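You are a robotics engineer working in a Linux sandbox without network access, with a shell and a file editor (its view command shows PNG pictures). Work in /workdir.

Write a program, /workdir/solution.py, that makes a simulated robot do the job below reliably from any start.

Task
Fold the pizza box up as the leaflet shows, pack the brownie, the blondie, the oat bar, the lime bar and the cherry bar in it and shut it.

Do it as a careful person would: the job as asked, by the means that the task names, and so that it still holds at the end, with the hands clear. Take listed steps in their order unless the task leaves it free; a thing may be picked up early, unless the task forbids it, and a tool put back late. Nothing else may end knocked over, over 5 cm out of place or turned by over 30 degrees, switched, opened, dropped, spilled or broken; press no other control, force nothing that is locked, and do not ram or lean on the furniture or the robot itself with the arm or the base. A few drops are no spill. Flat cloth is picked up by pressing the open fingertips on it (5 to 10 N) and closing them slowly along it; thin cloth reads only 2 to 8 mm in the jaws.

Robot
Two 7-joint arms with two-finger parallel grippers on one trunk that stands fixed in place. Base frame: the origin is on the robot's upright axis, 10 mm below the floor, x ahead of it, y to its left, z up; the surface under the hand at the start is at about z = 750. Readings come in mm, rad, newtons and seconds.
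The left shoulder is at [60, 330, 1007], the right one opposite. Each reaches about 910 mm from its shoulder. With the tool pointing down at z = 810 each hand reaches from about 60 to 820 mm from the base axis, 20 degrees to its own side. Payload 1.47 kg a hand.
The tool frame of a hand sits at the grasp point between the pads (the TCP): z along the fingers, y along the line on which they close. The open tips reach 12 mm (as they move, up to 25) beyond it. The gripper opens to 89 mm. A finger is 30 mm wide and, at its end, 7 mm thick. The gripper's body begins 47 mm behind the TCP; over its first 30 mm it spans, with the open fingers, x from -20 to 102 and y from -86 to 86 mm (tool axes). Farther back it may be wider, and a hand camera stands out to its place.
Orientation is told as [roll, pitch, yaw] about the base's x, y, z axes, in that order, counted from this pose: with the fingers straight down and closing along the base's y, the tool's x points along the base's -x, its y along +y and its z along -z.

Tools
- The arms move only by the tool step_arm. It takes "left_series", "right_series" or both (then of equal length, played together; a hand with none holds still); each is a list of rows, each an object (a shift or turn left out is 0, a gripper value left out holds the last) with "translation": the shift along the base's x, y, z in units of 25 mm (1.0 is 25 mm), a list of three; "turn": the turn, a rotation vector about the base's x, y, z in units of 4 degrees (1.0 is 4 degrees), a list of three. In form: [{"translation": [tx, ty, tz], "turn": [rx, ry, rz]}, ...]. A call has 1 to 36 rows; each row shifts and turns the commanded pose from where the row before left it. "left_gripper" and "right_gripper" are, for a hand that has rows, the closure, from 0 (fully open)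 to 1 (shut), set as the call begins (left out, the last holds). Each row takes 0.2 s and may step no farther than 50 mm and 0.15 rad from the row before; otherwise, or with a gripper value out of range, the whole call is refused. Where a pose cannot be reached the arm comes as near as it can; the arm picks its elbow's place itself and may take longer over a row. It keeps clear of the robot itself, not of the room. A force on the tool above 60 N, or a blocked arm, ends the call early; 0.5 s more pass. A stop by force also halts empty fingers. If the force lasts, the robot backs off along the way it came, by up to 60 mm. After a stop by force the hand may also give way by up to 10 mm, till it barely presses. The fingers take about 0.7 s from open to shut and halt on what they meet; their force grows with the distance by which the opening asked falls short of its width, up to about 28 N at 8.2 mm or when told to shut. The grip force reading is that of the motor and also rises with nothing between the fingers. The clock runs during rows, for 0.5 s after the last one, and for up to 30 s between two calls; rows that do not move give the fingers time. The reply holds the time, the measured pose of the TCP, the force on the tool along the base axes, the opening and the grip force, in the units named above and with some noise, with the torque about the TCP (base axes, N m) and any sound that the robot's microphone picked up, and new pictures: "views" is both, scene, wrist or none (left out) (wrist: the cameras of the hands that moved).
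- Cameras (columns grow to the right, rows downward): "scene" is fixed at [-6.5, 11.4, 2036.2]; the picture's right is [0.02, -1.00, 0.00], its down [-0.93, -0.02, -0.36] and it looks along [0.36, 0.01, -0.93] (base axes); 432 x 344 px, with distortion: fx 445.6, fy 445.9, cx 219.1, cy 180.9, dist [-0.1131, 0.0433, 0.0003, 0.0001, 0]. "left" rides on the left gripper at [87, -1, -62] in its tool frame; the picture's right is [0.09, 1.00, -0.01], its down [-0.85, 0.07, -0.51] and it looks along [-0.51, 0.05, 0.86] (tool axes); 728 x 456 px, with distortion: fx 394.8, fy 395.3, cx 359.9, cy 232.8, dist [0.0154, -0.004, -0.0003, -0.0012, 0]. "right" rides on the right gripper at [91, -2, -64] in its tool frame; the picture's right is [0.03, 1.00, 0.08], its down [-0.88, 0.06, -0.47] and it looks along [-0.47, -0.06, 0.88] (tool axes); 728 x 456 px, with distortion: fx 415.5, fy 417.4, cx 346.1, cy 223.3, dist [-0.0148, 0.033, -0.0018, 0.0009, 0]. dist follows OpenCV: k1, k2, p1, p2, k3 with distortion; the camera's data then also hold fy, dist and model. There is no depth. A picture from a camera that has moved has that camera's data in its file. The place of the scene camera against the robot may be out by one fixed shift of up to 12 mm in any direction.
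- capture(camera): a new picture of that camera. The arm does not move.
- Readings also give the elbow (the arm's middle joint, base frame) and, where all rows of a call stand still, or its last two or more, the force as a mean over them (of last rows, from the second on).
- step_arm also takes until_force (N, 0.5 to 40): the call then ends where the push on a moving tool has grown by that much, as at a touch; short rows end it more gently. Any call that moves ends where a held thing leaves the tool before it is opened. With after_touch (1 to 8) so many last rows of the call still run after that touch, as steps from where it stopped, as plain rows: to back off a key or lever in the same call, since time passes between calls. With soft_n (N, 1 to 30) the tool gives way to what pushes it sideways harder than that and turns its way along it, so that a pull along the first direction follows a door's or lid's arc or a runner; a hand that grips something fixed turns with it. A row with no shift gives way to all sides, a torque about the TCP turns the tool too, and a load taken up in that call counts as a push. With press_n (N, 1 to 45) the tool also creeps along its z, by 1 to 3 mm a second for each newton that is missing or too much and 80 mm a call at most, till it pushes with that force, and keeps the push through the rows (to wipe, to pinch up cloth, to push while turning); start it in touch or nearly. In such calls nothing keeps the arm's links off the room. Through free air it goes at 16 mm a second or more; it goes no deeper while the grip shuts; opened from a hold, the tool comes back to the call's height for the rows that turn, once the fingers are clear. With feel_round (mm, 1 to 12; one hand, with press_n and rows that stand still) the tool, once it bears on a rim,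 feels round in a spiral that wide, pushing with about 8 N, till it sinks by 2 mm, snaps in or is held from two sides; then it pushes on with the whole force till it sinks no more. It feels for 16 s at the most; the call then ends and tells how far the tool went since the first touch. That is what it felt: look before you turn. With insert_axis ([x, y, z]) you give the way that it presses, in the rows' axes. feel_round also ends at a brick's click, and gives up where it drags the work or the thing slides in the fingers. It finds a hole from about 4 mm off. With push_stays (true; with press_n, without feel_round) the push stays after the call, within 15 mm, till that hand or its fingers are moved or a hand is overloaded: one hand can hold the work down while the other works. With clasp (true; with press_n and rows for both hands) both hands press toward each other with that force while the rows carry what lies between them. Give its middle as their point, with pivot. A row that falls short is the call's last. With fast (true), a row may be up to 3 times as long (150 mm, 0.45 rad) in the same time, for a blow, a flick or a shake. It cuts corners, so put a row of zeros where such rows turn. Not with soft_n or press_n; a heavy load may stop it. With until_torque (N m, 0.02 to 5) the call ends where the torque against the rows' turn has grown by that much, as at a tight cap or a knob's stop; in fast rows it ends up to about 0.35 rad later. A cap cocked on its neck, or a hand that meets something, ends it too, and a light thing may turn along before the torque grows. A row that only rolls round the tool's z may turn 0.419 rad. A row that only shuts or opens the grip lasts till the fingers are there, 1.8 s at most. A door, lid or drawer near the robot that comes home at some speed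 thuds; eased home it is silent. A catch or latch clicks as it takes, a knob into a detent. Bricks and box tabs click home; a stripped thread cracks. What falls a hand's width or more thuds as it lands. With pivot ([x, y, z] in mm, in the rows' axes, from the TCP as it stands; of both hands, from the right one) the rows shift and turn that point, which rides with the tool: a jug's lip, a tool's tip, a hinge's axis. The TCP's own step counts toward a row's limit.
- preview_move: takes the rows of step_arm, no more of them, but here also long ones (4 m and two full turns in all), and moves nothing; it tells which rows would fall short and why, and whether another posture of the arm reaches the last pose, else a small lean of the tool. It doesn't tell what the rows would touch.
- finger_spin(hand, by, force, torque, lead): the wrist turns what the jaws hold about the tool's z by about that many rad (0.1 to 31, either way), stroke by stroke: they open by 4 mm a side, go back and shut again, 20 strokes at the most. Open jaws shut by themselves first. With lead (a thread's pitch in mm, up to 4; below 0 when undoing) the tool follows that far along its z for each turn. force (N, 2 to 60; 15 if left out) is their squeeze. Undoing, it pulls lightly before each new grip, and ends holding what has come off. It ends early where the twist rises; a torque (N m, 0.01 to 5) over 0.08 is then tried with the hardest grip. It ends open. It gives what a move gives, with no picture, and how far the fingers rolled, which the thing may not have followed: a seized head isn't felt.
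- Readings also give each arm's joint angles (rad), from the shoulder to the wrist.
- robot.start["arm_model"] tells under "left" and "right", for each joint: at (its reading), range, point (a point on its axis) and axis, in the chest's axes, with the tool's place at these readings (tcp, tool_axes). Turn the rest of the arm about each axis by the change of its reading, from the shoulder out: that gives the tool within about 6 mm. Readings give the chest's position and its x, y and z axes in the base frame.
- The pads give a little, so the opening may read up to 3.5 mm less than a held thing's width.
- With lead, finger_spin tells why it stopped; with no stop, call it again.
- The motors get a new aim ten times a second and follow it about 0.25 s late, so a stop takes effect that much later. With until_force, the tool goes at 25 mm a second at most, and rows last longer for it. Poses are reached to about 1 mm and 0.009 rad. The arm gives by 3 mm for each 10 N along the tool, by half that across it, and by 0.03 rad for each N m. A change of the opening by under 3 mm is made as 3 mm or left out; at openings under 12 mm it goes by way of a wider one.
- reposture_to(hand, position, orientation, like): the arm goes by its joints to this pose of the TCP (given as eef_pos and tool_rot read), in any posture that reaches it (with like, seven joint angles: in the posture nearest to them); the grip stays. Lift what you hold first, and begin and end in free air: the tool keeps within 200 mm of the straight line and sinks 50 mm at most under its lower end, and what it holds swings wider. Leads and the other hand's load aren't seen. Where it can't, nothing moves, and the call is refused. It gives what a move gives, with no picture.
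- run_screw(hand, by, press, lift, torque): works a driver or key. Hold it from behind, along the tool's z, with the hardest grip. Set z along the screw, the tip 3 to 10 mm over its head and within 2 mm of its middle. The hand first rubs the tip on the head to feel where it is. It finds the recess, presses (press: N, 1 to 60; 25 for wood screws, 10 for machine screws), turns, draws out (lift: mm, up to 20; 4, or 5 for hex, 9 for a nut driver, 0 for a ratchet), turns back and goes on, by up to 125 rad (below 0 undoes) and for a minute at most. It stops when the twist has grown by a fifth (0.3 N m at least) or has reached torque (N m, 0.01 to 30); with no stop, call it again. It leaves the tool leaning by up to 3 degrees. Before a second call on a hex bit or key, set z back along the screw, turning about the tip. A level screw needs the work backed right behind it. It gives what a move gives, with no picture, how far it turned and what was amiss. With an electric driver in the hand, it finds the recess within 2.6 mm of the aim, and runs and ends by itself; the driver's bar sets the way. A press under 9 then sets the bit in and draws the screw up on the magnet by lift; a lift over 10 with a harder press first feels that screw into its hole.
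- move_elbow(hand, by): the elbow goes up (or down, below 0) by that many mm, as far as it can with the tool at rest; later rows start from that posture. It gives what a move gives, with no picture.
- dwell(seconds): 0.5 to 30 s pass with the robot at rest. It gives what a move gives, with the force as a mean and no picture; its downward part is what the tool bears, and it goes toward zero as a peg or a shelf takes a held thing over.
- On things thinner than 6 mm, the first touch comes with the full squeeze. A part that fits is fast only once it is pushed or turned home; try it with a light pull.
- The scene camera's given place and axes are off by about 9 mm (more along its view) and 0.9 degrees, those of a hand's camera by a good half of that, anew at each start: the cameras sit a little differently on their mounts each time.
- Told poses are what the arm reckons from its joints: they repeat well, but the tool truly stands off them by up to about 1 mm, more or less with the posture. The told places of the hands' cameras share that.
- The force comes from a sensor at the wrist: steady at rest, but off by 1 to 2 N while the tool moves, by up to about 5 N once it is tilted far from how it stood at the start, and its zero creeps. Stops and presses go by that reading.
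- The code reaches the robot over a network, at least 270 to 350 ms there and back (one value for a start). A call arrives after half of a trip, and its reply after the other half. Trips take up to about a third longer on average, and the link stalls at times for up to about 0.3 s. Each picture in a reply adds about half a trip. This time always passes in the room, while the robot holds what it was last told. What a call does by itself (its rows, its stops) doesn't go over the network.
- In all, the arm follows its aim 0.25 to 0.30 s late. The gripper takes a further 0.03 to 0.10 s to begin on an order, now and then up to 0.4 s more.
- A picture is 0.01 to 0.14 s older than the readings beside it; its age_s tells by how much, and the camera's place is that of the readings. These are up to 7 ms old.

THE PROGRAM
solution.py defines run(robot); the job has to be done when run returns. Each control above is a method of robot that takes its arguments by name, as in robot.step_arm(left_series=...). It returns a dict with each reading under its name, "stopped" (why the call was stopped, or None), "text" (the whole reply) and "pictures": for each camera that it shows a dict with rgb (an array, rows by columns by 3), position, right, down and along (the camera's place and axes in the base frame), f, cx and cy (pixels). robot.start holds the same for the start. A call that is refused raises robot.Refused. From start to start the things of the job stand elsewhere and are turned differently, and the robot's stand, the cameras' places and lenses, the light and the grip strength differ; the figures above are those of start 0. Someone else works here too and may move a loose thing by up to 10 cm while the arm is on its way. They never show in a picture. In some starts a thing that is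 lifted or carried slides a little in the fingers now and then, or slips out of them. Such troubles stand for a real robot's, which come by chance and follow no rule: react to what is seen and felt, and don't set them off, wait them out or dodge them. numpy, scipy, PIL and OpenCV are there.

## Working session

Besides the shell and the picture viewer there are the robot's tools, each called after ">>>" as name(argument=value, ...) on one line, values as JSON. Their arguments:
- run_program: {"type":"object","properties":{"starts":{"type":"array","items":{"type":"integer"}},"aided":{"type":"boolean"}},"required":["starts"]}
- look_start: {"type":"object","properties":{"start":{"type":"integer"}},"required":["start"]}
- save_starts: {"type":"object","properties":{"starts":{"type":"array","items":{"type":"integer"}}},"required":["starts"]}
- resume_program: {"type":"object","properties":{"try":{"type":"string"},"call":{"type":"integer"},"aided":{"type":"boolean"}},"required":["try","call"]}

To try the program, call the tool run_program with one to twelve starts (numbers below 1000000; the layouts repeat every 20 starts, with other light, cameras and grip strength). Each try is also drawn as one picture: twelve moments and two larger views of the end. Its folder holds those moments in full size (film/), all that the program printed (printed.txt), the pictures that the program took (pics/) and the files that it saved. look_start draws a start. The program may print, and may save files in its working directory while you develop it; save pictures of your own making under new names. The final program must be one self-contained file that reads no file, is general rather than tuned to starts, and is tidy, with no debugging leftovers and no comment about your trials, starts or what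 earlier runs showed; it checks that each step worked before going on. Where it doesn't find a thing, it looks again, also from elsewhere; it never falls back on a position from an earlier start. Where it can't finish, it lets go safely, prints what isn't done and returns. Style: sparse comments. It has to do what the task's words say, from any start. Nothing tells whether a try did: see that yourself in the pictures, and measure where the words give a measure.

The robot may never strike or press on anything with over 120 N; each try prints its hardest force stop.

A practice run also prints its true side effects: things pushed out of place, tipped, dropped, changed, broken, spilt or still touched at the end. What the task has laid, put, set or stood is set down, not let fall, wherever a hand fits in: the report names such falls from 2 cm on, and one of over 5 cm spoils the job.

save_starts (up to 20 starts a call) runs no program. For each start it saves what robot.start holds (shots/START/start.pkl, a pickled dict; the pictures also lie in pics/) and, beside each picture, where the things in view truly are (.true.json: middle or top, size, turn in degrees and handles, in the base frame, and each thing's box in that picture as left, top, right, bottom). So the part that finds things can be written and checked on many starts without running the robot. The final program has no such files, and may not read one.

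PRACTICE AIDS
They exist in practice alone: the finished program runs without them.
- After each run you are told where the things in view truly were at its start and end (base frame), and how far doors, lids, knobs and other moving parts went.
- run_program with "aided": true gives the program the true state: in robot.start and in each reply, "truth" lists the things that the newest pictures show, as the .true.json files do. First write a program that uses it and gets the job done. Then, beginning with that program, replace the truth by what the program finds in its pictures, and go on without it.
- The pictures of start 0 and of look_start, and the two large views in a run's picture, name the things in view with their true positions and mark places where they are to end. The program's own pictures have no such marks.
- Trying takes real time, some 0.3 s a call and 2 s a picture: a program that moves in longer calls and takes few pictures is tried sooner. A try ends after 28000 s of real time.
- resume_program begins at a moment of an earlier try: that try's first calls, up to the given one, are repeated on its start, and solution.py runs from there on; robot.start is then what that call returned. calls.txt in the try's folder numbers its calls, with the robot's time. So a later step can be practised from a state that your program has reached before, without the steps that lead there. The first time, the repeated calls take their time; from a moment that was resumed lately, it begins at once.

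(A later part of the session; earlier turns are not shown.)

```bash
cd /workdir && cat dev/fold.py
```

```text
SIDES = (('near', -1), ('far', 1))
CREASED, UPRIGHT = 8, 80
ROLL_X = -50


def both_of(part):
    return [f'{at} {part}' for at, _ in SIDES]


def on_lid(back, fold, along, depth):
    """y and z of a point so far along the lid and inward from it, at these angles of the back wall and the lid."""
    c, s = cosd(back + fold), sind(back + fold)
    return vec(FLOOR_Y, CARD / 2) + (LID_Y - FLOOR_Y) * vec(cosd(back), sind(back)) + along * vec(c, s) + depth * vec(-s, c)


class Finger:
    """Poses for a shut hand that works with its fingers' narrow side, on a line out from a hinge of the box."""

    def __init__(self, job, hand, hinge, out, yaw, length=0.0, aside=(0, 0)):
        self.job, self.hand, self.length, self.yaw = job, hand, length, yaw
        self.hinge, self.out, self.aside = vec(*hinge), vec(*out), vec(*aside)

    def at(self, distance, z, lean=0.0, push=(0, 0)):
        """The tip's inner edge so far out from the hinge; push is the force inward and downward."""
        box = self.job.box
        pose = box.pose((*(self.hinge + self.out * distance), z), self.yaw, self.out * lean + self.aside, -15 * self.out)
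        give = self.give(push)
        return pose - give * 34 / max(34, np.linalg.norm(give[:3]))

    def give(self, push):
        return self.job.arms.give(self.hand, self.job.box.axes @ vec(*self.out * push[0], push[1]))

    def beside(self, z):
        return self.at(self.length + 5, z)

    def on_edge(self, angle, force, down=0.0, lean=2.0):
        """Presses the panel's cut edge toward the hinge, so that friction carries it up to this angle."""
        c, s, lift = cosd(angle), sind(angle), 5 * min(1, angle / 9)
        return self.at(self.length * c + 1.5 * s, 1.5 + self.length * s - 1.5 * c, -min(2 + angle, lean),
                       (force * c + lift * s, force * s - lift * c + down))

    def on_face(self, angle, down=0.0):
        """Pushes the raised panel from outside."""
        c, s, radius = cosd(angle), sind(angle), self.length - 9.5
        if angle >= 90:
            return self.at(radius * c, 1.5 + radius * s, min((angle - 90) / 5, 8), (0, down))
        below, lean, push = (np.interp(angle, (12, 30, 50, 80), v) for v in ((8, 9, 12, 12), (2, 8, 6, 0), (15, 11, 5, 4)))
        return self.at(self.length * c + 1.5 * s, np.clip(self.length * s - below, 1.8, radius), lean, (push, 0))

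    def sweep(self, start, end):
        return [self.on_face(t) for t in (12, 20, 30, 40, 50, 60, *range(75, 180, 15)) if start <= t <= end]

    def push(self):
        """The force with which the hand pushes inward and downward."""
        force = self.job.arms.force(self.hand) @ self.job.box.axes
        return vec(force[:2] @ self.out, force[2])


class Folding(Scene):
    def across(self, x, y, length=0.0):
        return Finger(self, self.front, (-x, y), (-1, 0), 0, length), Finger(self, self.rear, (x, y), (1, 0), 180, length)

    def from_front(self, y, length=0.0, x=0.0):
        return Finger(self, self.front, (x, y), (0, -1), -270, length)

    def from_rear(self, y, length=0.0, x=0.0):
        return Finger(self, self.rear, (x, y), (0, 1), 270, length)

    def together(self, fingers, poses, **options):
        paths = {finger.hand: poses(finger) for finger in fingers}
        return self.arms.both(*[dict(zip(paths, station)) for station in zip(*paths.values())], **options)

    def hover(self, fingers, *names, z=90):
        self.approach(lambda: {finger.hand: finger.beside(z) for finger in fingers}, *names)

    def inspect(self, *names):
        return self.approach(lambda: self.stations((0, -110, 130, -270), (0, 130, 130, 270)), *names)

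    def lower(self, *fingers):
        """Brings the fingertips down beside the panels' edges."""
        self.together(fingers, lambda finger: [finger.beside(70), finger.beside(42)], step=20)
        self.together(fingers, lambda finger: [finger.beside(7)], until_force=6)
        self.arms.settle(*[finger.hand for finger in fingers])

    def press(self, finger, force, lean=10):
        z = CARD + 30 * sind(lean)
        self.arms.move(finger.hand, finger.at(0, 90, lean), finger.at(0, 60, lean))
        self.arms.move(finger.hand, finger.at(0, z + 7, lean), step=12)
        self.arms.move(finger.hand, finger.at(0, z, lean, (0, 0.7 * force)), step=5)
        self.arms.bear(finger.hand, force)
        self.pin(finger.hand)

    def pin(self, hand):
        self.anchor = hand, self.box.local(self.arms.tip(hand))

    def follow(self):
        """Shifts the box's frame by as much as the finger that holds it down has been pushed aside."""
        hand, spot = self.anchor
        self.box.origin[:2] += (self.arms.tip(hand) - self.box.world(spot))[:2]

    def pry(self, panels, angle, force, holder=None):
        """Lifts flat panels by their edges and eases them back to where they rest, high enough for a finger to get under."""
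        def station(t, share, down=0):
            poses = {panel.hand: panel.on_edge(t, share * force, down, lean) - share * sag[panel.hand] for panel in panels}
            return {**poses, holder.hand: rest - holder.give((share * force / 2, 0))} if holder else poses

        a, sag = self.arms, dict.fromkeys(HANDS, 0)
        self.together(panels, lambda panel: [panel.at(panel.length + 4, -1, -2), panel.on_edge(0, 0, 3), panel.on_edge(0, 5, 3)], step=4)
        rest, top, lean = (a.aim[holder.hand], 0.9, 2) if holder else (None, 27 / force, 7)
        a.both(station(0, 1, 3), step=4)
        sag = {h: (a.measured(h) - a.aim[h] - a.give(h, a.force(h))) * (0, 0, 1, 0, 0, 0) for h in HANDS}
        self.note('loaded %s' % vec(sag[self.front][2], sag[self.rear][2]))
        a.both(*[station(t, np.interp(t, (12, 30), (1, top))) for t in [*np.linspace(0, angle, 17), angle, angle]],
               *[station(k * angle, top * np.interp(k, (0.45, 0.8), (0.45, 1))) for k in np.linspace(1, 0.45, 8)],
               station(0.42 * angle, 0), step=10)
        self.note('pry')
        self.together(panels, lambda panel: [panel.beside(8)], step=4)
        if holder:
            self.follow()

    def crease(self, part, x, y, length, angle):
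        """Squeezes two flat panels up against each other. One that is creased already is stood up to back the other."""
        names, pair = both_of(part), self.across(x, y, length)
        self.hover(pair, *[name for name in names if self.folds[name]])
        creased = [panel for panel, name in zip(pair, names) if self.folds[name] > CREASED]
        if len(creased) == 2:
            return
        self.lower(*pair)
        for panel in creased:
            self.together(pair, lambda finger: [finger.at(length + 2, 0.5, -1)], step=3)
            self.arms.move(panel.hand, *panel.sweep(12, 90), step=3)
            panel.length = 2
        self.folds.update(dict.fromkeys(names, 5))
        self.pry(pair, angle, min(46, *(32 / np.linalg.norm(panel.give((1, 0))[:3]) for panel in pair)))
        self.lift(*HANDS)
        self.hover(pair, *names)
        self.expect(names, CREASED)

    def fold_over(self, panel, holder, most, force):
        """Folds a raised panel far over and lets the crease set, since it springs back nearly half way."""
        a = self.arms
        a.both({holder.hand: holder.at(0, 120, 10), panel.hand: panel.at(panel.length + 7, 120, 3)})
        self.press(holder, 46)
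        self.lower(panel)
        a.move(panel.hand, panel.at(panel.length + 6, 1.8, 2), *panel.sweep(12, 30), step=2)
        a.move(panel.hand, *panel.sweep(40, most - 5), panel.on_face(most, force), step=8)
        self.robot.dwell(seconds=3.5)
        self.note('flat')
        a.move(panel.hand, *panel.sweep(60, most - 5)[::-1], panel.at(30, 75), step=15)
        self.lift(*HANDS, z=120)

    def lift(self, *hands, z=90):
        a = self.arms
        here = {hand: a.measured(hand) for hand in hands}
        a.both(here, {hand: here[hand] + vec(0, 0, max(0, z - self.box.local(a.tip(hand))[2]), 0, 0, 0) for hand in hands})
        a.settle(*hands)

    def stations(self, front, rear):
        return {self.front: self.box.pose(front[:3], front[3]), self.rear: self.box.pose(rear[:3], rear[3])}

    def regroup(self, front, rear):
        self.arms.park(self.stations(front, rear), 0)

    def glide(self, hold):
        """Moves the hands, in the poses that hold gives, along with the box to its goal."""
        start, frames, path = self.box, [], []
        for k in np.linspace(0, 1, int(apart(start, self.goal) / 20) + 2):
            self.box = Frame(*(start.origin + k * (self.goal.origin - start.origin)),
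                             start.yaw + k * (self.goal.yaw - start.yaw), start.mirror)
            frames.append(self.box)
            path.append(hold())
        if self.arms.both(*path, touch=True, until_force=14):
            self.box = frames[np.argmin([np.linalg.norm(poses[self.front] - self.arms.aim[self.front]) for poses in path])]

    def slide_by_ends(self):
        ends = (Finger(self, self.front, (0, -192), (0, -1), -90), Finger(self, self.rear, (0, 351.5), (0, 1), 90))
        self.regroup((0, -90, 170, -90), (0, 250, 170, 90))
        self.hover(ends)
        self.lower(*ends)
        self.together(ends, lambda end: [end.at(4, 0.4, -2), end.at(0, 0.4, -2, (5, 0))], step=3)
        self.glide(lambda: {end.hand: end.at(0, 0.4, -2, (5, 0)) for end in ends})
        self.together(ends, lambda end: [end.at(4, 1), end.at(5, 30)], step=8)
        self.hover(ends)

    def slide_by_wall(self):
        def hold(z=25):
            return {self.front: self.box.pose((-SIDE_X, -20, z), -270)}

        a = self.arms
        self.approach(lambda: {**hold(130), self.rear: self.box.pose((40, 170, 170), 270)})
        a.both(hold(62), openings={self.front: 30})
        a.both(hold(), until_force=5)
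        a.grip(self.front, 0)
        self.glide(hold)
        a.grip(self.front, 30)
        a.both(hold(130))
        a.grip(self.front, 0)
        self.locate()

    def make_room(self):
        """Slides the box to where there is room to fold it, whenever it lies elsewhere."""
        for _ in range(3):
            if not self.goal or self.folds['back'] + self.folds['lid'] > 40 or apart(self.box, self.goal) < 14:
                return
            if self.front_is_flat():
                self.slide_by_ends()
            else:
                self.slide_by_wall()
        if apart(self.box, self.goal) > 40:
            raise Failure('the box does not follow the fingers')

    def front_is_flat(self):
        return self.folds['front'] + self.folds['inner'] < 12

    def crease_sides(self, attempt):
        self.springy = both_of('side')
        self.regroup((-120, -110, 150, 0), (120, 170, 150, 180))
        self.crease('side', SIDE_X, 0, WALL, 46)

    def fold_sides(self, attempt):
        names, sides = both_of('side'), self.across(SIDE_X, 0, WALL)
        self.crease_sides(attempt)
        for (at, _), side, holder in zip(SIDES, sides, self.across(35, 0)[::-1]):
            self.fold_over(side, holder, 163, 27)
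            self.folds.update({f'{at} side': 93, f'{at} front ear': -43, f'{at} back ear': -43})
        self.regroup((-130, -120, 130, -180), (60, 200, 130, 270))
        self.locate(*names)
        self.expect(names, UPRIGHT)
        self.folds.update(dict.fromkeys(names, 93))

    def turn_ear(self, hand, end, s):
        def pose(angle, z=9):
            normal = vec(s * cosd(angle), end * sind(angle))
            p = vec(s * SIDE_X, end * EAR_Y) + 40 * vec(-s * sind(angle), end * cosd(angle))
            return self.box.pose((*(p + 16.5 * normal), z), end * np.clip(90 + s * (angle - 90), 12, 225))

        a = self.arms
        a.move(hand, pose(-70, 75))
        a.move(hand, pose(-70, 20), step=14)
        a.move(hand, pose(-50, 16), *[pose(t) for t in range(-30, 166, 15)], *[pose(172)] * 9)
        self.note('ear flat')
        a.move(hand, *[pose(t) for t in range(165, 74, -15)], pose(70, 75))

    def fold_ears(self, attempt):
        self.regroup((-130, -120, 130, -180), (60, 200, 130, 270))
        self.locate()
        for hand, holder, end, part in ((self.front, self.from_rear(65), -1, 'front ear'),
                                        (self.rear, self.from_front(-65), 1, 'back ear')):
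            self.lift(hand)
            self.arms.move(hand, self.box.pose((-100, 170 * end, 90), 225 * end))
            self.press(holder, 40)
            for at, s in SIDES:
                self.turn_ear(hand, end, s)
                self.folds[f'{at} {part}'] = 95
        self.lift(self.front)
        self.regroup((0, -110, 130, -270), (0, 130, 130, 270))
        views, F = self.inspect()[:2], self.box
        for s, end in product((-1, 1), repeat=2):
            if contrast_across(views, F.world((45 * s, 86 * end, 45)), F.world((62 * s, 87 * end, 47)), 8 * F.axes[:, 1]) < 0.12:
                raise Failure('an ear is not folded in')

    def square_sides(self):
        for _, s in SIDES[::-1]:
            self.arms.move(self.front, *[self.box.pose((s * x, -60, z), -270, off=(-6 * s, 0)) for x, z in (
                (108, 75), (108, 34), (92, 34), (86, 34), (86, 34), (100, 34), (100, 75))], step=20)
        self.folds.update(dict.fromkeys(both_of('side'), 92))

    def crease_front(self, attempt):
        """Creases the front wall by swinging the inner wall up."""
        a, hand, self.springy = self.arms, self.front, ['front']
        inner, wall, holder = self.from_front(TOP_Y, 53), self.from_front(-FLOOR_Y), self.from_rear(35)
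        self.regroup((0, -110, 130, -270), (0, 130, 130, 270))
        if self.folds['front'] < 25:
            self.press(holder, 48)
            self.square_sides()
            self.hover([inner], z=100)
            self.pin(holder.hand)
            if self.front_is_flat():
                self.lower(inner)
                self.pry([inner], 44, 21, holder)
            arc = [wall.at(92 * cosd(t), 87 * sind(t), min(4 + t, 15)) for t in (4, 10, 16, 22, *range(30, 101, 10))]
            a.move(hand, wall.at(107, 5, 8), step=10)
            a.move(hand, *arc, *arc[-1:] * 8, step=10)
            self.note('raised')
            a.move(hand, *arc[:3:-1], step=15)
            self.lift(*HANDS, z=130)
            self.folds.update(front=44, top=2, inner=18)
        self.inspect('front')
        self.expect(['front'], 25)

    def stand_front(self, wall):
        """Stands the front wall up with a finger below its top, and feels where it stops."""
        a = self.arms
        a.move(wall.hand, wall.at(90, 35, 20), wall.at(75, 20, 22), wall.at(45, 20, 22), step=12)
        a.move(wall.hand, *[wall.at(42 * cosd(t) + sind(t), 43 * sind(t), min(22, 50 - t / 2), (4, 0)) for t in range(40, 91, 10)],
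               wall.at(1, 43, 5, (11, 0)), step=6)
        self.note('raised')
        self.box.origin += self.box.axes[:, 1] * (self.box.local(a.tip(wall.hand))[1] + 106.8)
        self.pin(self.rear)
        a.move(wall.hand, wall.at(1, 43, 5, (4, 0)))
        self.follow()
        self.note('raised')

    def roll_inner_wall(self):
        """Bends the wall's top over, takes the inner wall down to the floor and holds its foot over the slots."""
        a, hand = self.arms, self.front
        outside, inside = (Finger(self, hand, (ROLL_X, 0), (0, s), -270) for s in (-1, 1))
        a.move(hand, outside.at(93, 63, 2), outside.at(88, 65, 0, (3, 2)), step=5)
        self.note('over')
        a.move(hand, outside.at(84, 64, 0, (9, 7)), outside.at(79.5, 61, 0, (7, 10)), outside.at(76, 56, 0, (3, 14)), step=2)
        self.note('over')
        a.move(hand, inside.at(-80, 55, 0, (-3, 8)), inside.at(-59, 54.5, 0, (0, 4)), inside.at(-65, 53, 0, (0, 5)), step=4)
        self.note('over')
        a.move(hand, *[inside.at(y, z, 0, (0, 6)) for y, z in ((-66, 45), (-68, 37), (-69, 31), (-65, 21))], step=3)
        self.note('over')
        if inside.push()[1] > 28:
            raise Failure('the inner wall sticks on the ears')
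        a.move(hand, inside.at(-62, 8, 0, (0, 3)), inside.at(-58, 3, -2, (0, 3)), step=3)
        self.note('low')
        a.move(hand, inside.at(-66, 3, -1, (6, 0)), inside.at(-69, 3.5, -1, (10, 0)), inside.at(-80, 4, -1), step=1.5)
        gaps = [np.inf]
        for _ in range(10):
            self.follow()
            gaps.append(self.box.local(a.tip(hand))[1] + 68.3)
            self.note('home')
            if gaps[-1] < 3 and gaps[-2] - gaps[-1] < 1:
                break
            a.move(hand, inside.at(gaps[-1] - 85, 4, -1, (min(42, inside.push()[0] + 5), 0)), step=1.5)
        self.pin(hand)
        a.move(hand, inside.at(gaps[-1] - 83.3, CARD, -1, (9, 35)), step=3)
        self.note('home')

    def lock_front(self, attempt):
        a = self.arms
        wall, holder = self.from_front(-FLOOR_Y, x=ROLL_X), self.from_rear(35, x=ROLL_X)
        top = Finger(self, self.rear, (56, -111), (0, 1), 270, aside=(10, 0))
        self.approach(lambda: {self.front: wall.at(90, 120), self.rear: holder.at(0, 120)}, 'front')
        if self.folds['front'] < 80:
            self.press(holder, 48)
            self.stand_front(wall)
            self.roll_inner_wall()
            self.lift(self.rear)
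            self.follow()
        a.move(self.rear, top.at(130, 100, 18), top.at(0, 85, 18), step=20)
        a.settle(self.rear)
        a.move(self.rear, top.at(0, 63, 18), top.at(0, 61, 18, (0, 35)), step=3)
        self.note('latched')
        a.bear(self.rear, 45)
        self.note('latched')
        off = np.r_[self.box.axes @ (0, 7, 4), 0, 0, 0]
        a.move(self.front, a.measured(self.front), *[a.measured(self.front) + off] * 4, step=5)
        self.note('latched')
        a.move(self.rear, top.at(0, 63, 18), top.at(0, 85, 18), top.at(130, 120, 18), step=12)
        a.move(self.front, a.aim[self.front] + 2 * off)
        self.lift(self.front, z=120)
        self.folds.update(front=90, top=90, inner=90)
        self.inspect('front')
        self.expect(['front'], 80)
        self.folds.update(front=90, top=90, inner=90)

    def lid_height(self):
        return on_lid(self.folds['back'], self.folds['lid'], 212, 0)[1]

    def lift_by_wing(self):
        """Lifts the lid by the end of a creased wing, so that a finger fits under it afterwards."""
        a, back = self.arms, Finger(self, self.rear, (108, FLOOR_Y), (0, 1), 270, 210, (4, 0))
        self.lower(back)
        a.move(self.rear, back.at(213, 1.5, 3), back.at(204, 2, 4), back.at(201, 6, 12), back.at(198, 11, 20),
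               back.at(195, 17, 22), step=2)
        arc = [back.at(195 * cosd(t), 180 * sind(t), 22) for t in (10, 20, 30, 42)]
        a.move(self.rear, *arc, *arc[-1:] * 7, step=10)
        self.note('wing up')
        a.move(self.rear, *arc[::-1], back.at(230, 25, 22), back.at(280, 70, 10), step=15)
        self.folds.update(back=8)

    def crease_wings(self, attempt):
        self.springy = ['back']
        self.regroup((-140, 40, 150, 0), (140, 280, 150, 180))
        self.crease('wing', WING_X, 240, 40, 42)

    def raise_back(self, attempt):
        """Stands the back wall up, which creases it, and lays the lid open again."""
        a, back, holder = self.arms, self.from_rear(FLOOR_Y, 280), self.from_front(-30, x=25)
        flat = not attempt or self.lid_height() < 25
        if flat and attempt:
            self.crease_wings(attempt)
        self.regroup((-100, 0, 130, -90), (110, 320, 130, 270))
        self.approach(lambda: self.stations((25, -50, 90, -270), (108, 322, 90, 270)))
        self.press(holder, 42, 6)
        if flat:
            self.lift_by_wing()
        self.hover([back], 'back', z=120)
        if self.lid_height() < 20:
            raise Failure('the lid lies too flat to get under it')
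        arc = [back.at(250 * cosd(t), 238 * sind(t), 22) for t in (4, 8, 13, *range(20, 111, 10))]
        a.move(self.rear, back.at(280, 50, 22))
        a.move(self.rear, back.at(275, 17, 22), *arc[:3], step=6)
        a.move(self.rear, *arc[3:], step=15)
        self.note('back')
        a.move(self.rear, *arc[:4:-1], back.at(280, 150, 10), step=25)
        a.move(self.rear, back.at(280, 250), back.at(140, 250))
        a.move(self.rear, *[back.at(215 * cosd(t) - 30, 7 + 215 * sind(t), 8) for t in (55, 45, 35, 25, 15, *[8] * 12)], step=20)
        self.note('lid down')
        a.move(self.rear, back.at(170, 130, 8), step=15)
        self.lift(self.front, z=110)
        self.folds.update(back=8)

    def fold_flap(self, attempt):
        """Presses the lid down so that the flap lands on a leaning finger, which then folds it over."""
        a, flap, holder = self.arms, self.from_rear(FLAP_Y, 39), self.from_front(208)
        self.approach(lambda: {self.rear: flap.at(55, 130), self.front: holder.at(10, 130, 10)}, 'back')
        a.move(self.rear, flap.at(60, 60, 22))
        a.move(self.rear, flap.at(50, 20, 22), flap.at(32, 13, 22), step=8)
        self.note('die')
        a.move(self.front, holder.at(5, 60, 10), holder.at(0, 20, 10), step=8)
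        a.move(self.front, holder.at(0, 8.2, 10, (0, 34)), step=3)
        a.bear(self.front, 44)
        self.note('stamped')
        a.move(self.rear, *flap.sweep(30, 90), flap.on_face(98), step=8)
        self.robot.dwell(seconds=2)
        self.note('flap')
        a.move(self.rear, *flap.sweep(50, 90)[::-1], flap.at(35, 75), step=15)
        self.lift(self.rear, z=140)
        self.lift(self.front, z=140)
        self.folds.update(flap=54)
        self.regroup((-140, 100, 140, 0), (140, 280, 140, 180))
        self.hover(self.across(WING_X, 240, 40), 'back', 'flap', z=120)
        self.expect(['flap'], 35)

    def fold_wings(self, attempt):
        names, wings = both_of('wing'), self.across(WING_X, 240, 40)
        if attempt:
            self.regroup((-140, 100, 140, 0), (140, 280, 140, 180))
            self.hover(wings, 'back', z=120)
        for name, wing, holder in zip(names, wings, self.across(32, 240)[::-1]):
            self.fold_over(wing, holder, 170, 10)
            self.folds[name] = 101
        self.regroup((-100, -20, 150, -90), (60, 200, 150, 240))
        self.inspect('back', *names)
        self.expect(names, UPRIGHT)
        self.folds.update(dict.fromkeys(names, 101))

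    def swing_lid(self):
        """One hand swings the lid over and stands on its hinge, the other tucks the flap in, whose spring keeps it shut."""
        a, lid, guide = self.arms, self.from_rear(0), self.from_front(0)

        def behind(back, fold, radius=156):
            lean = np.interp(back + fold, (90, 150), (22, 10))
            along = max(back + fold, 90 - lean)
            return lid.at(*(on_lid(back, fold, radius + 18, -1.5) - 18 * vec(cosd(along), sind(along))), lean)

        def on_top(gape, radius, lean, force):
            return lid.at(*on_lid(90, 90 - gape, radius, -1.5), lean, (2, force))

        self.regroup((-100, -60, 200, -90), (130, 240, 200, 200))
        self.regroup((0, -110, 150, -270), (0, 360, 150, 270))
        self.approach(lambda: {self.front: guide.at(84, 110, 20), self.rear: lid.at(350, 120)}, 'lid')
        a.move(self.front, guide.at(85, 60, 20), step=15)
        a.settle(self.front)
        a.move(self.front, guide.at(85, 54, 20, (0, 25)), step=4)
        a.move(self.rear, lid.at(350, 50, 22))
        a.move(self.rear, lid.at(335, 15, 22), lid.at(304, 15, 22), lid.at(298, 35, 22), step=6)
        self.note('under')
        a.move(self.rear, behind(22, 0), behind(30, 6), *[behind(b, 12) for b in (40, 50, 60, 70, 80, 89)], behind(90, 22),
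               *[behind(90, t, 60 / sind(t)) for t in (25, 30, 40, 50)], step=15)
        self.note('lid 50')
        a.both({self.front: guide.at(86, 55, 30, (0, 7)), self.rear: on_top(32, 65, 10, 2)}, step=4)
        a.move(self.rear, on_top(28, 40, 17, 4), on_top(26, 22, 23, 7), on_top(23, 22, 23, 15), step=4)
        self.note('ridge')
        a.both({self.front: guide.at(104, 58, 28), self.rear: on_top(20, 22, 20, 30)}, step=7)
        if abs(self.box.local(a.tip(self.rear))[2] - 53) > 6:
            raise Failure('the finger missed the hinge of the lid')
        a.bear(self.rear, 40)
        self.note('ridge')
        a.move(self.front, guide.at(122, 58, 12), guide.at(120, 66, -6), step=12)
        a.move(self.front, guide.at(104, 67, -6), guide.at(92, 57, -4, (3, 0)), step=4)
        self.note('half')
        a.move(self.front, guide.at(79, 55, 2, (4, 0)), step=4)
        self.note('in')
        shift = a.aim[self.rear] - on_top(20, 22, 20, 0)
        a.move(self.rear, *[on_top(t, 22, t, 0) + shift for t in (18, 15, 12, 9, 6)])
        self.note('gape 6')
        a.move(self.front, guide.at(100, 62, 2), guide.at(130, 90, 2), step=10)
        self.note('away')
        a.move(self.rear, *[on_top(t, 22, t, 0) + shift for t in (3, 0, -3, -6)])
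        self.robot.dwell(seconds=4)
        self.note('home')
        a.move(self.rear, on_top(-3, 22, -6, 10), on_top(0, 22, -6, 0), lid.at(70, 70), step=3)
        self.note('off')
        self.folds.update(back=88, lid=94)
        self.lift(self.rear, z=250)

    def lid_is_open(self):
        return self.folds['back'] + self.folds['lid'] < 165

    def shut_lid(self, attempt):
        a, self.springy = self.arms, ['lid']
        if self.lid_is_open():
            self.swing_lid()
        else:
            self.regroup((0, -110, 150, -270), (0, 200, 250, 270))
        a.move(self.front, *[self.box.pose((0, y, z), -270) for y, z in ((-130, 110), (-55, 110), (-55, 75))], step=20)
        touched = a.move(self.front, self.box.pose((0, -55, 38), -270), step=2, touch=True, until_force=4)
        height = self.box.local(a.tip(self.front))[2]
        self.note('pressed')
        self.lift(self.front, z=130)
        self.approach(lambda: self.stations((0, -150, 200, -270), (0, 200, 260, 270)), 'lid')
        if self.lid_is_open() or not touched or height > WALL + 6:
            raise Failure('the lid is not flush with the walls')
```

```bash
cd /workdir && cat dev/scene.py dev/pack.py dev/main.py
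```

```text
CAMERAS = HANDS + ('scene',)
SIGN = {'left': 1, 'right': -1}


class Scene:
    """Finds the box and what stands round it, and keeps track of its place and folds."""

    def __init__(self, robot):
        self.robot, self.arms = robot, Arms(robot)
        self.mounts = {camera: np.zeros(6) for camera in CAMERAS}
        self.cameras, self.folds = CAMERAS, dict.fromkeys(PANELS, 0)
        self.box = self.slab = self.leaflet = self.goal = None
        self.front, self.rear, self.springy = 'right', 'left', ()

    def look(self, cameras=None, tray=None):
        return [View(camera, {**self.arms.last, **self.robot.capture(camera=camera)}, self.mounts[camera], tray)
                for camera in cameras or self.cameras]

    def withdraw(self):
        """Lets go and backs off the way the fingers point, the hand that holds the box down last."""
        a = self.arms
        for hand in sorted(HANDS, key=lambda h: a.force(h)[2]):
            here, opening = a.measured(hand), a.opening(hand)
            clear = here - np.r_[axes_of(here)[:, 2] * np.clip(900 - here[2], 0, 130), 0, 0, 0]
            with suppress(Failure):
                a.move(hand, here, opening=opening + 8 if opening > 10 else None, step=10)
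            with suppress(Failure):
                a.move(hand, clear, vec(*clear[:2], max(clear[2], 1020), *clear[3:]), step=15)

    def overview(self, attempt):
        a, (x, y) = self.arms, ((450, 0), (440, -110), (450, 110))[attempt % 3] if attempt else (330, 0)
        poses = {hand: vec(x, y + 170 * s, 1100, 12, 0, 0) for hand, s in SIGN.items()}
        if attempt:
            with suppress(Failure):
                a.both(poses)
        for hand in HANDS:
            a.reposture(hand, poses[hand])
        a.both(poses, openings=dict.fromkeys(HANDS, 0))

    def recover(self, attempt):
        self.withdraw()
        if self.goal:
            self.overview(attempt)
            self.locate(*self.springy)

    def find_blank(self, views):
        fits = []
        for mirror in (1, -1):
            mounts = {hand: np.zeros(6) for hand in HANDS}
            for view in views:
                view.correct(mounts[view.camera])
            fits.append(fit_box(views, guess_box(views, 742, mirror, {}), {}, reach=25, mounts=mounts, level=True))
        frame, _, outlines = max(fits, key=lambda fit: agreement(fit[2]))
        if agreement(outlines) < 0.65:
            raise Failure('the flat box is not to be seen')
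        self.box = frame
        self.front, self.rear = HANDS[::-frame.mirror]

    def feel_table(self):
        a, F, levels = self.arms, self.box, []
        for hand, y, yaw in ((self.front, -20, -270), (self.rear, 240, 270)):
            a.move(hand, F.pose((0, y, 150), yaw), F.pose((0, y, 30), yaw), step=25)
            if not a.move(hand, F.pose((0, y, -15), yaw), step=1.5, touch=True, until_force=3):
                raise Failure('the table is not where it was seen')
            levels.append(a.tip(hand)[2] - CARD + 0.3)
            a.move(hand, F.pose((0, y, 150), yaw))
        if np.ptp(levels) > 3:
            raise Failure('the hands felt the table at different heights')
        F.origin[2] = a.level = np.mean(levels)

    def survey(self, attempt):
        """Views the blank from four sides, which also shows how the cameras sit, and feels the table's height."""
        a = self.arms
        self.overview(attempt)
        *views, fixed = self.look(CAMERAS)
        self.find_blank(views)
        x, y = np.clip(self.box.world((0, 80, 0))[:2], (380, -100), (520, 100))
        for dx, dy, z, lean_x, lean_y, yaw in ((0, 200, 1060, 0, 8, 90), (50, 150, 1020, -8, 0, 180), (0, 200, 930, 0, 0, 270)):
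            a.both({hand: vec(x + dx, y + dy * s, z, lean_x, lean_y * s, yaw * s) for hand, s in SIGN.items()})
            views += self.look(HANDS)
        mounts = {hand: np.zeros(6) for hand in HANDS}
        self.box, _, outlines = fit_box(views, self.box, {}, reach=20, mounts=mounts, level=True)
        if min(agreement(outlines[:2]), agreement(outlines[-2:])) < 0.65:
            raise Failure('the box moved while it was viewed')
        self.feel_table()
        self.box = fit_box(views, self.box, {}, reach=8, mounts=mounts)[0]
        self.mounts.update(mounts)
        self.cameras = CAMERAS if self.align(fixed) else HANDS
        views = views[:6] + [fixed] * ('scene' in self.cameras)
        self.slab = find_slab(views, self.box)
        if self.slab.quality < 0.4:
            raise Failure('the slab is not to be seen')
        edge, self.leaflet = near_edge(views, self.box), leaflet_foot(views, self.slab)
        self.goal = work_place(self.box, edge, clutter(views, self.box, self.slab, edge),
                               [a.shoulder(self.front), a.shoulder(self.rear)])

    def align(self, view):
        """Finds how the fixed camera sits from where it sees the blank."""
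        view.correct(np.zeros(6))
        middle = (0, 80, 0)
        seen = guess_box([view], self.box.origin[2], self.box.mirror, {}).world(middle)
        for shift in (np.zeros(3), view.axes @ (self.box.world(middle) - seen)):
            mounts = {view.camera: np.r_[shift, 0, 0, 0]}
            if agreement(fit_box([view], self.box, {}, reach=30, mounts=mounts, fixed=True)[2]) > 0.75:
                self.mounts.update(mounts)
                return True
        return False

    def locate(self, *names):
        """Looks where the box lies now and how the named panels stand."""
        views = self.look()
        box, folds, self.match = track_box(views, self.box, self.folds, names)
        if self.match < 0.3:
            raise Failure('the box is not to be seen')
        self.box, self.folds = box, folds
        return views

    def approach(self, station, *names):
        """Takes hands to the poses that station gives, again if the box turns out to lie elsewhere."""
        for _ in range(4):
            poses = station()
            self.arms.both(poses)
            views = self.locate(*names)
            if all(np.linalg.norm(pose[:3] - poses[hand][:3]) < 8 for hand, pose in station().items()):
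                return views
        raise Failure('the box does not lie still')

    def expect(self, names, least, most=180):
        for name in names:
            if not least <= self.folds[name] <= most:
                raise Failure(f'the {name} stands at {self.folds[name]:.0f} degrees')


BARS = 5
SLOTS = [(-31, 5), (31, 5), (-31, -47), (31, -47), (0, 58), *product((-35, -31, 0, 31, 35), range(-50, 55, 4))]
CARRY = 70
WATCH = {'left': vec(550, 340, 1100, 3, 10, 255), 'right': vec(520, -420, 1100, 3, -12, -255)}


def hand_points(opening):
    """Corners of the fingers, the gripper's body and its camera, in tool axes."""
    tip, half = tip_reach(opening), opening / 2
    parts = [(x, half + out, tip - back) for x in (-15, 0, 15) for out, back in ((0, 0), (7, 0), (9, 15), (16, 22), (22, 40))]
    parts += [(x, half + 42, -47) for x in (-20, 20)] + [(x, 25, z) for x, z in ((102, -47), (120, -80), (-45, -110))]
    return np.array([(x, s * y, z) for x, y, z in parts for s in (-1, 1)])


class Grasp:
    """A hold on two sides of a bar; the hand may lean about its closing line, away from its camera."""

    def __init__(self, hand, bar, yaw, lean):
        self.hand, self.bar, self.yaw, self.lean = hand, bar, yaw, lean
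        self.opening = bar.size[0] + 14

    def pose(self, place, yaw):
        """The pose that holds the bar level with its foot at place."""
        return Frame(*place, yaw).pose((-4 * sind(self.lean), 0, 4 + 15 * sind(self.lean)), lean=(self.lean, 0),
                                       opening=self.bar.size[0])

    def above(self, height):
        return self.pose(self.bar.place + (0, 0, height), self.yaw)


class Job(Folding):
    def __init__(self, robot):
        super().__init__(robot)
        self.contents, self.under_way = [], False

    @property
    def packed(self):
        return [Block(*self.box.world(place), self.box.yaw + yaw, size) for place, yaw, size in self.contents]

    def count_in(self, bar):
        self.contents.append((self.box.local(bar.place), bar.frame.yaw - self.box.yaw, bar.size))
        self.under_way = False

    def bar_at(self, views, spot):
        """The bar near this spot, on the slab or on the table."""
        high, low = (fit_bar(views, vec(*spot[:2], self.box.origin[2] + foot)) for foot in (SLAB_HEIGHT, 0))
        in_line = abs(self.slab.frame.local(high.place)[0]) < 42
        return high if high.quality - low.quality > (-0.2 if in_line else 0.1) else low

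    def loose_bars(self, attempt):
        x, aside = ((430, 210), (500, 130), (460, 320))[attempt % 3]
        self.arms.park({hand: vec(x, aside * s, 1070, 9, 0, 0) for hand, s in SIGN.items()}, FULL_OPEN)
        views, bars, missing = self.locate(), [], BARS - len(self.packed)
        for view in views:
            view.tray = self.box
        near = (self.slab.distance(TABLE) < 170) & (self.leaflet.local(lifted(TABLE, 0))[..., 0] < -10)
        for spot in bar_spots(views, self.slab, near & ~covered(self.box, self.folds, 10), missing + 4):
            bar = self.bar_at(views, spot)
            if bar.quality > 0.5 and inside_tray(self.box, bar.place) < 0 and all(other.distance(bar.place) > 10 for other in bars):
                bars.append(bar)
        return sorted(bars, key=lambda bar: -bar.quality)[:missing]

    def glance(self):
        """Looks whether the box has been moved; a small shift is put down to the poorer view."""
        before = self.box
        with suppress(Failure):
            self.locate()
        if np.linalg.norm(self.box.origin - before.origin) < 8:
            self.box = before

    def newcomer(self, hand):
        """Looks into the box from above for a bar that isn't counted yet."""
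        a = self.arms
        a.both({**WATCH, hand: Frame(*self.box.origin, a.aim[hand][5]).pose((35, 0, 200), lean=(20, 0))})
        self.glance()
        return bar_in_tray(*self.look([hand]), self.box, self.packed)

    def clearance(self, grasp, bars):
        pose = grasp.above(0)
        points = pose[:3] + hand_points(grasp.opening) @ axes_of(pose).T
        x, y, z = self.box.local(points).T
        rim_height = 53 + np.maximum(0, y - FLOOR_Y) * self.lid_height() / 260
        gaps = [0.5 * z - self.leaflet.local(points)[:, 0] - 8,
                np.max([np.abs(x) - 90, np.abs(y - 110) - 205, z - rim_height, inside_tray(self.box, points)], 0) - 3]
        gaps += [np.maximum(bar.distance(points), 3 * (points[:, 2] - bar.place[2] - bar.size[2]))
                 for bar in bars if bar is not grasp.bar]
        return np.min(gaps)

    def choose_grasp(self, wanted, bars):
        a, options = self.arms, [(-np.inf, 0, None)]
        for bar, (hand, s), quarter, lean in product(wanted, SIGN.items(), range(4), (0, 10, 18, 26, 34)):
            azimuth = a.azimuth(hand, bar.place)
            twist = (s * (bar.frame.yaw + 90 * quarter - azimuth)) % 360
            grasp = Grasp(hand, bar, azimuth + s * twist, lean)
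            pose = grasp.above(0)
            stretch = np.linalg.norm(pose[:2] - 260 * axes_of(pose)[:2, 2] - a.shoulder(hand))
            gap = self.clearance(grasp, bars)
            if 25 < twist < 325 and stretch < 695 and gap > -3:
                options.append((min(gap, 10) - lean / 8 - stretch / 100 - abs(twist - 180) / 300, len(options), grasp))
        return max(options)[2]

    def free_slot(self):
        bars, taken = self.packed, vec(*product((-23, 0, 23), repeat=2), *product((-34, 34), (-15, 0, 15)))

        def room(slot):
            return min([2] + [bar.distance(self.box.world(lifted(taken + slot, 0))).min() for bar in bars])

        slot = max(SLOTS, key=room)
        if room(slot) < -2:
            raise Failure('no place is free in the box')
        return slot

    def squeeze(self, grasp):
        """Shuts the fingers in small steps till they hold the bar lightly; a soft bar gets three touches at most."""
        a, touches = self.arms, 0
        for opening in grasp.bar.size[0] + np.arange(3.2, -9, -1.3):
            force = a.grip(grasp.hand, opening)
            if force > 0.25:
                force = np.median([force, a.grip(grasp.hand, opening), a.grip(grasp.hand, opening)])
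            self.note('grip %.1f:%.1f' % (opening - grasp.bar.size[0], force))
            touches += force > 0.45
            if force > 1.7 or touches == 3:
                return
            a.grip(grasp.hand, opening + 3.1)
        raise Failure('the fingers found no bar')

    def holds(self, hand):
        return self.arms.last[hand + '_grasp_force'] > 0.45

    def pick(self, grasp):
        a, hand, F = self.arms, grasp.hand, self.box
        midway = F.world((*np.clip(F.local(grasp.bar.place)[:2], -150, (110, 150)), 230))
        a.both({**WATCH, hand: grasp.pose(midway, grasp.yaw)}, openings={hand: grasp.opening})
        a.move(hand, grasp.above(150), grasp.above(60))
        if inside_tray(F, grasp.bar.place) < 0:
            bar = self.bar_at(self.look(tray=F), grasp.bar.place)
            self.note('hover', bar=bar)
            if bar.quality < 0.5 or np.linalg.norm((bar.place - grasp.bar.place)[:2]) > 12:
                raise Failure('the bar is no longer where it was seen')
            grasp.yaw += wrap(bar.frame.yaw - grasp.yaw, 90)
            grasp.bar = bar
        a.move(hand, grasp.above(28))
        a.settle(hand)
        a.move(hand, grasp.above(0), until_force=4)
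        self.squeeze(grasp)

    def set_down(self, grasp, place, yaw):
        a, hand = self.arms, grasp.hand
        a.move(hand, grasp.pose(place + (0, 0, 62), yaw), grasp.pose(place + (0, 0, 33), yaw), step=12)
        a.settle(hand)
        a.move(hand, grasp.pose(place, yaw), touch=True, until_force=6)
        self.note('set')
        if a.measured(hand)[2] - grasp.pose(place, yaw)[2] > 8 or not self.holds(hand):
            raise Failure('the bar was not set down')
        a.grip(hand, a.opening(hand) + 8)
        a.move(hand, grasp.pose(place + (0, 0, 37), yaw), step=10)
        a.move(hand, grasp.pose(place + (0, 0, 127), yaw))

    def carry_in(self, grasp, x, y):
        a, hand, F = self.arms, grasp.hand, self.box
        off_lid = grasp.lean > 5 and y > 10
        yaw = (270 if off_lid else 90) if hand == self.rear else (-90 if off_lid else -270)
        start = F.local(grasp.bar.place)
        a.move(hand, grasp.above(CARRY - start[2]), grasp.pose(F.world((min(start[0], 170), 0, CARRY)), grasp.yaw), step=20)
        turns = np.linspace(grasp.yaw, F.yaw + F.mirror * yaw, 6)
        a.move(hand, *[grasp.pose(F.world((x, min(y, 10), CARRY)), t) for t in turns],
               grasp.pose(F.world((x, y, CARRY)), turns[-1]), step=20)
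        self.glance()
        self.set_down(grasp, self.box.world((x, y, CARD)), self.box.yaw + F.mirror * yaw)

    def pack_bar(self, attempt):
        def astray(bar):
            return np.abs(self.box.local(bar.place)[:2] - slot).max() + abs(wrap(bar.frame.yaw - self.box.yaw, 90)) / 4 > 8

        a, slot, outside = self.arms, self.free_slot(), self.loose_bars(attempt)
        stray = self.under_way and len(outside + self.packed) < BARS and self.newcomer(self.front)
        grasp = self.choose_grasp([stray] if stray else outside, outside + self.packed)
        if stray and not (grasp and astray(stray)):
            return self.count_in(stray)
        if not grasp:
            raise Failure('no bar can be reached' if outside else 'no more bars are to be seen')
        self.pick(grasp)
        self.under_way = True
        try:
            self.carry_in(grasp, *slot)
        except Failure:
            if self.holds(grasp.hand):
                self.lift(grasp.hand)
                a.move(grasp.hand, grasp.above(80), step=20)
                self.set_down(grasp, grasp.bar.place, grasp.yaw)
            raise
        seen = self.newcomer(grasp.hand)
        self.note('packed' if seen else 'UNSEEN', bar=seen)
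        if seen and astray(seen):
            raise Failure('the bar lies off its place')
        self.count_in(Block(*self.box.world((*slot, CARD)), self.box.yaw, grasp.bar.size))


STEPS = [('find the box', 'survey'), ('crease the sides', 'crease_sides'), ('fold the sides up', 'fold_sides'),
         ('fold the ears in', 'fold_ears'), ('fold the front wall up', 'crease_front'), ('lock the inner wall', 'lock_front'),
         ('crease the wings', 'crease_wings'), ('fold the back wall up', 'raise_back'),
         ('fold the flap in', 'fold_flap'), ('fold the wings in', 'fold_wings'),
         *[(f'pack bar {i + 1}', 'pack_bar') for i in range(BARS)], ('shut the lid', 'shut_lid')]
ATTEMPTS = 5


def carry_out(job, title, step):
    for attempt in range(ATTEMPTS):
        try:
            if attempt:
                job.recover(attempt)
            job.make_room()
            getattr(job, step)(attempt)
            return True
        except (Failure, job.robot.Refused) as error:
            print(f'{title}: {error}')
    return False


def run(robot):
    job = Job(robot)
    for i, (title, step) in enumerate(STEPS):
        if not carry_out(job, title, step):
            job.withdraw()
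            print('Not done:', ', '.join(title for title, _ in STEPS[i:]))
            return
    print('The box is folded, packed and shut.')
```

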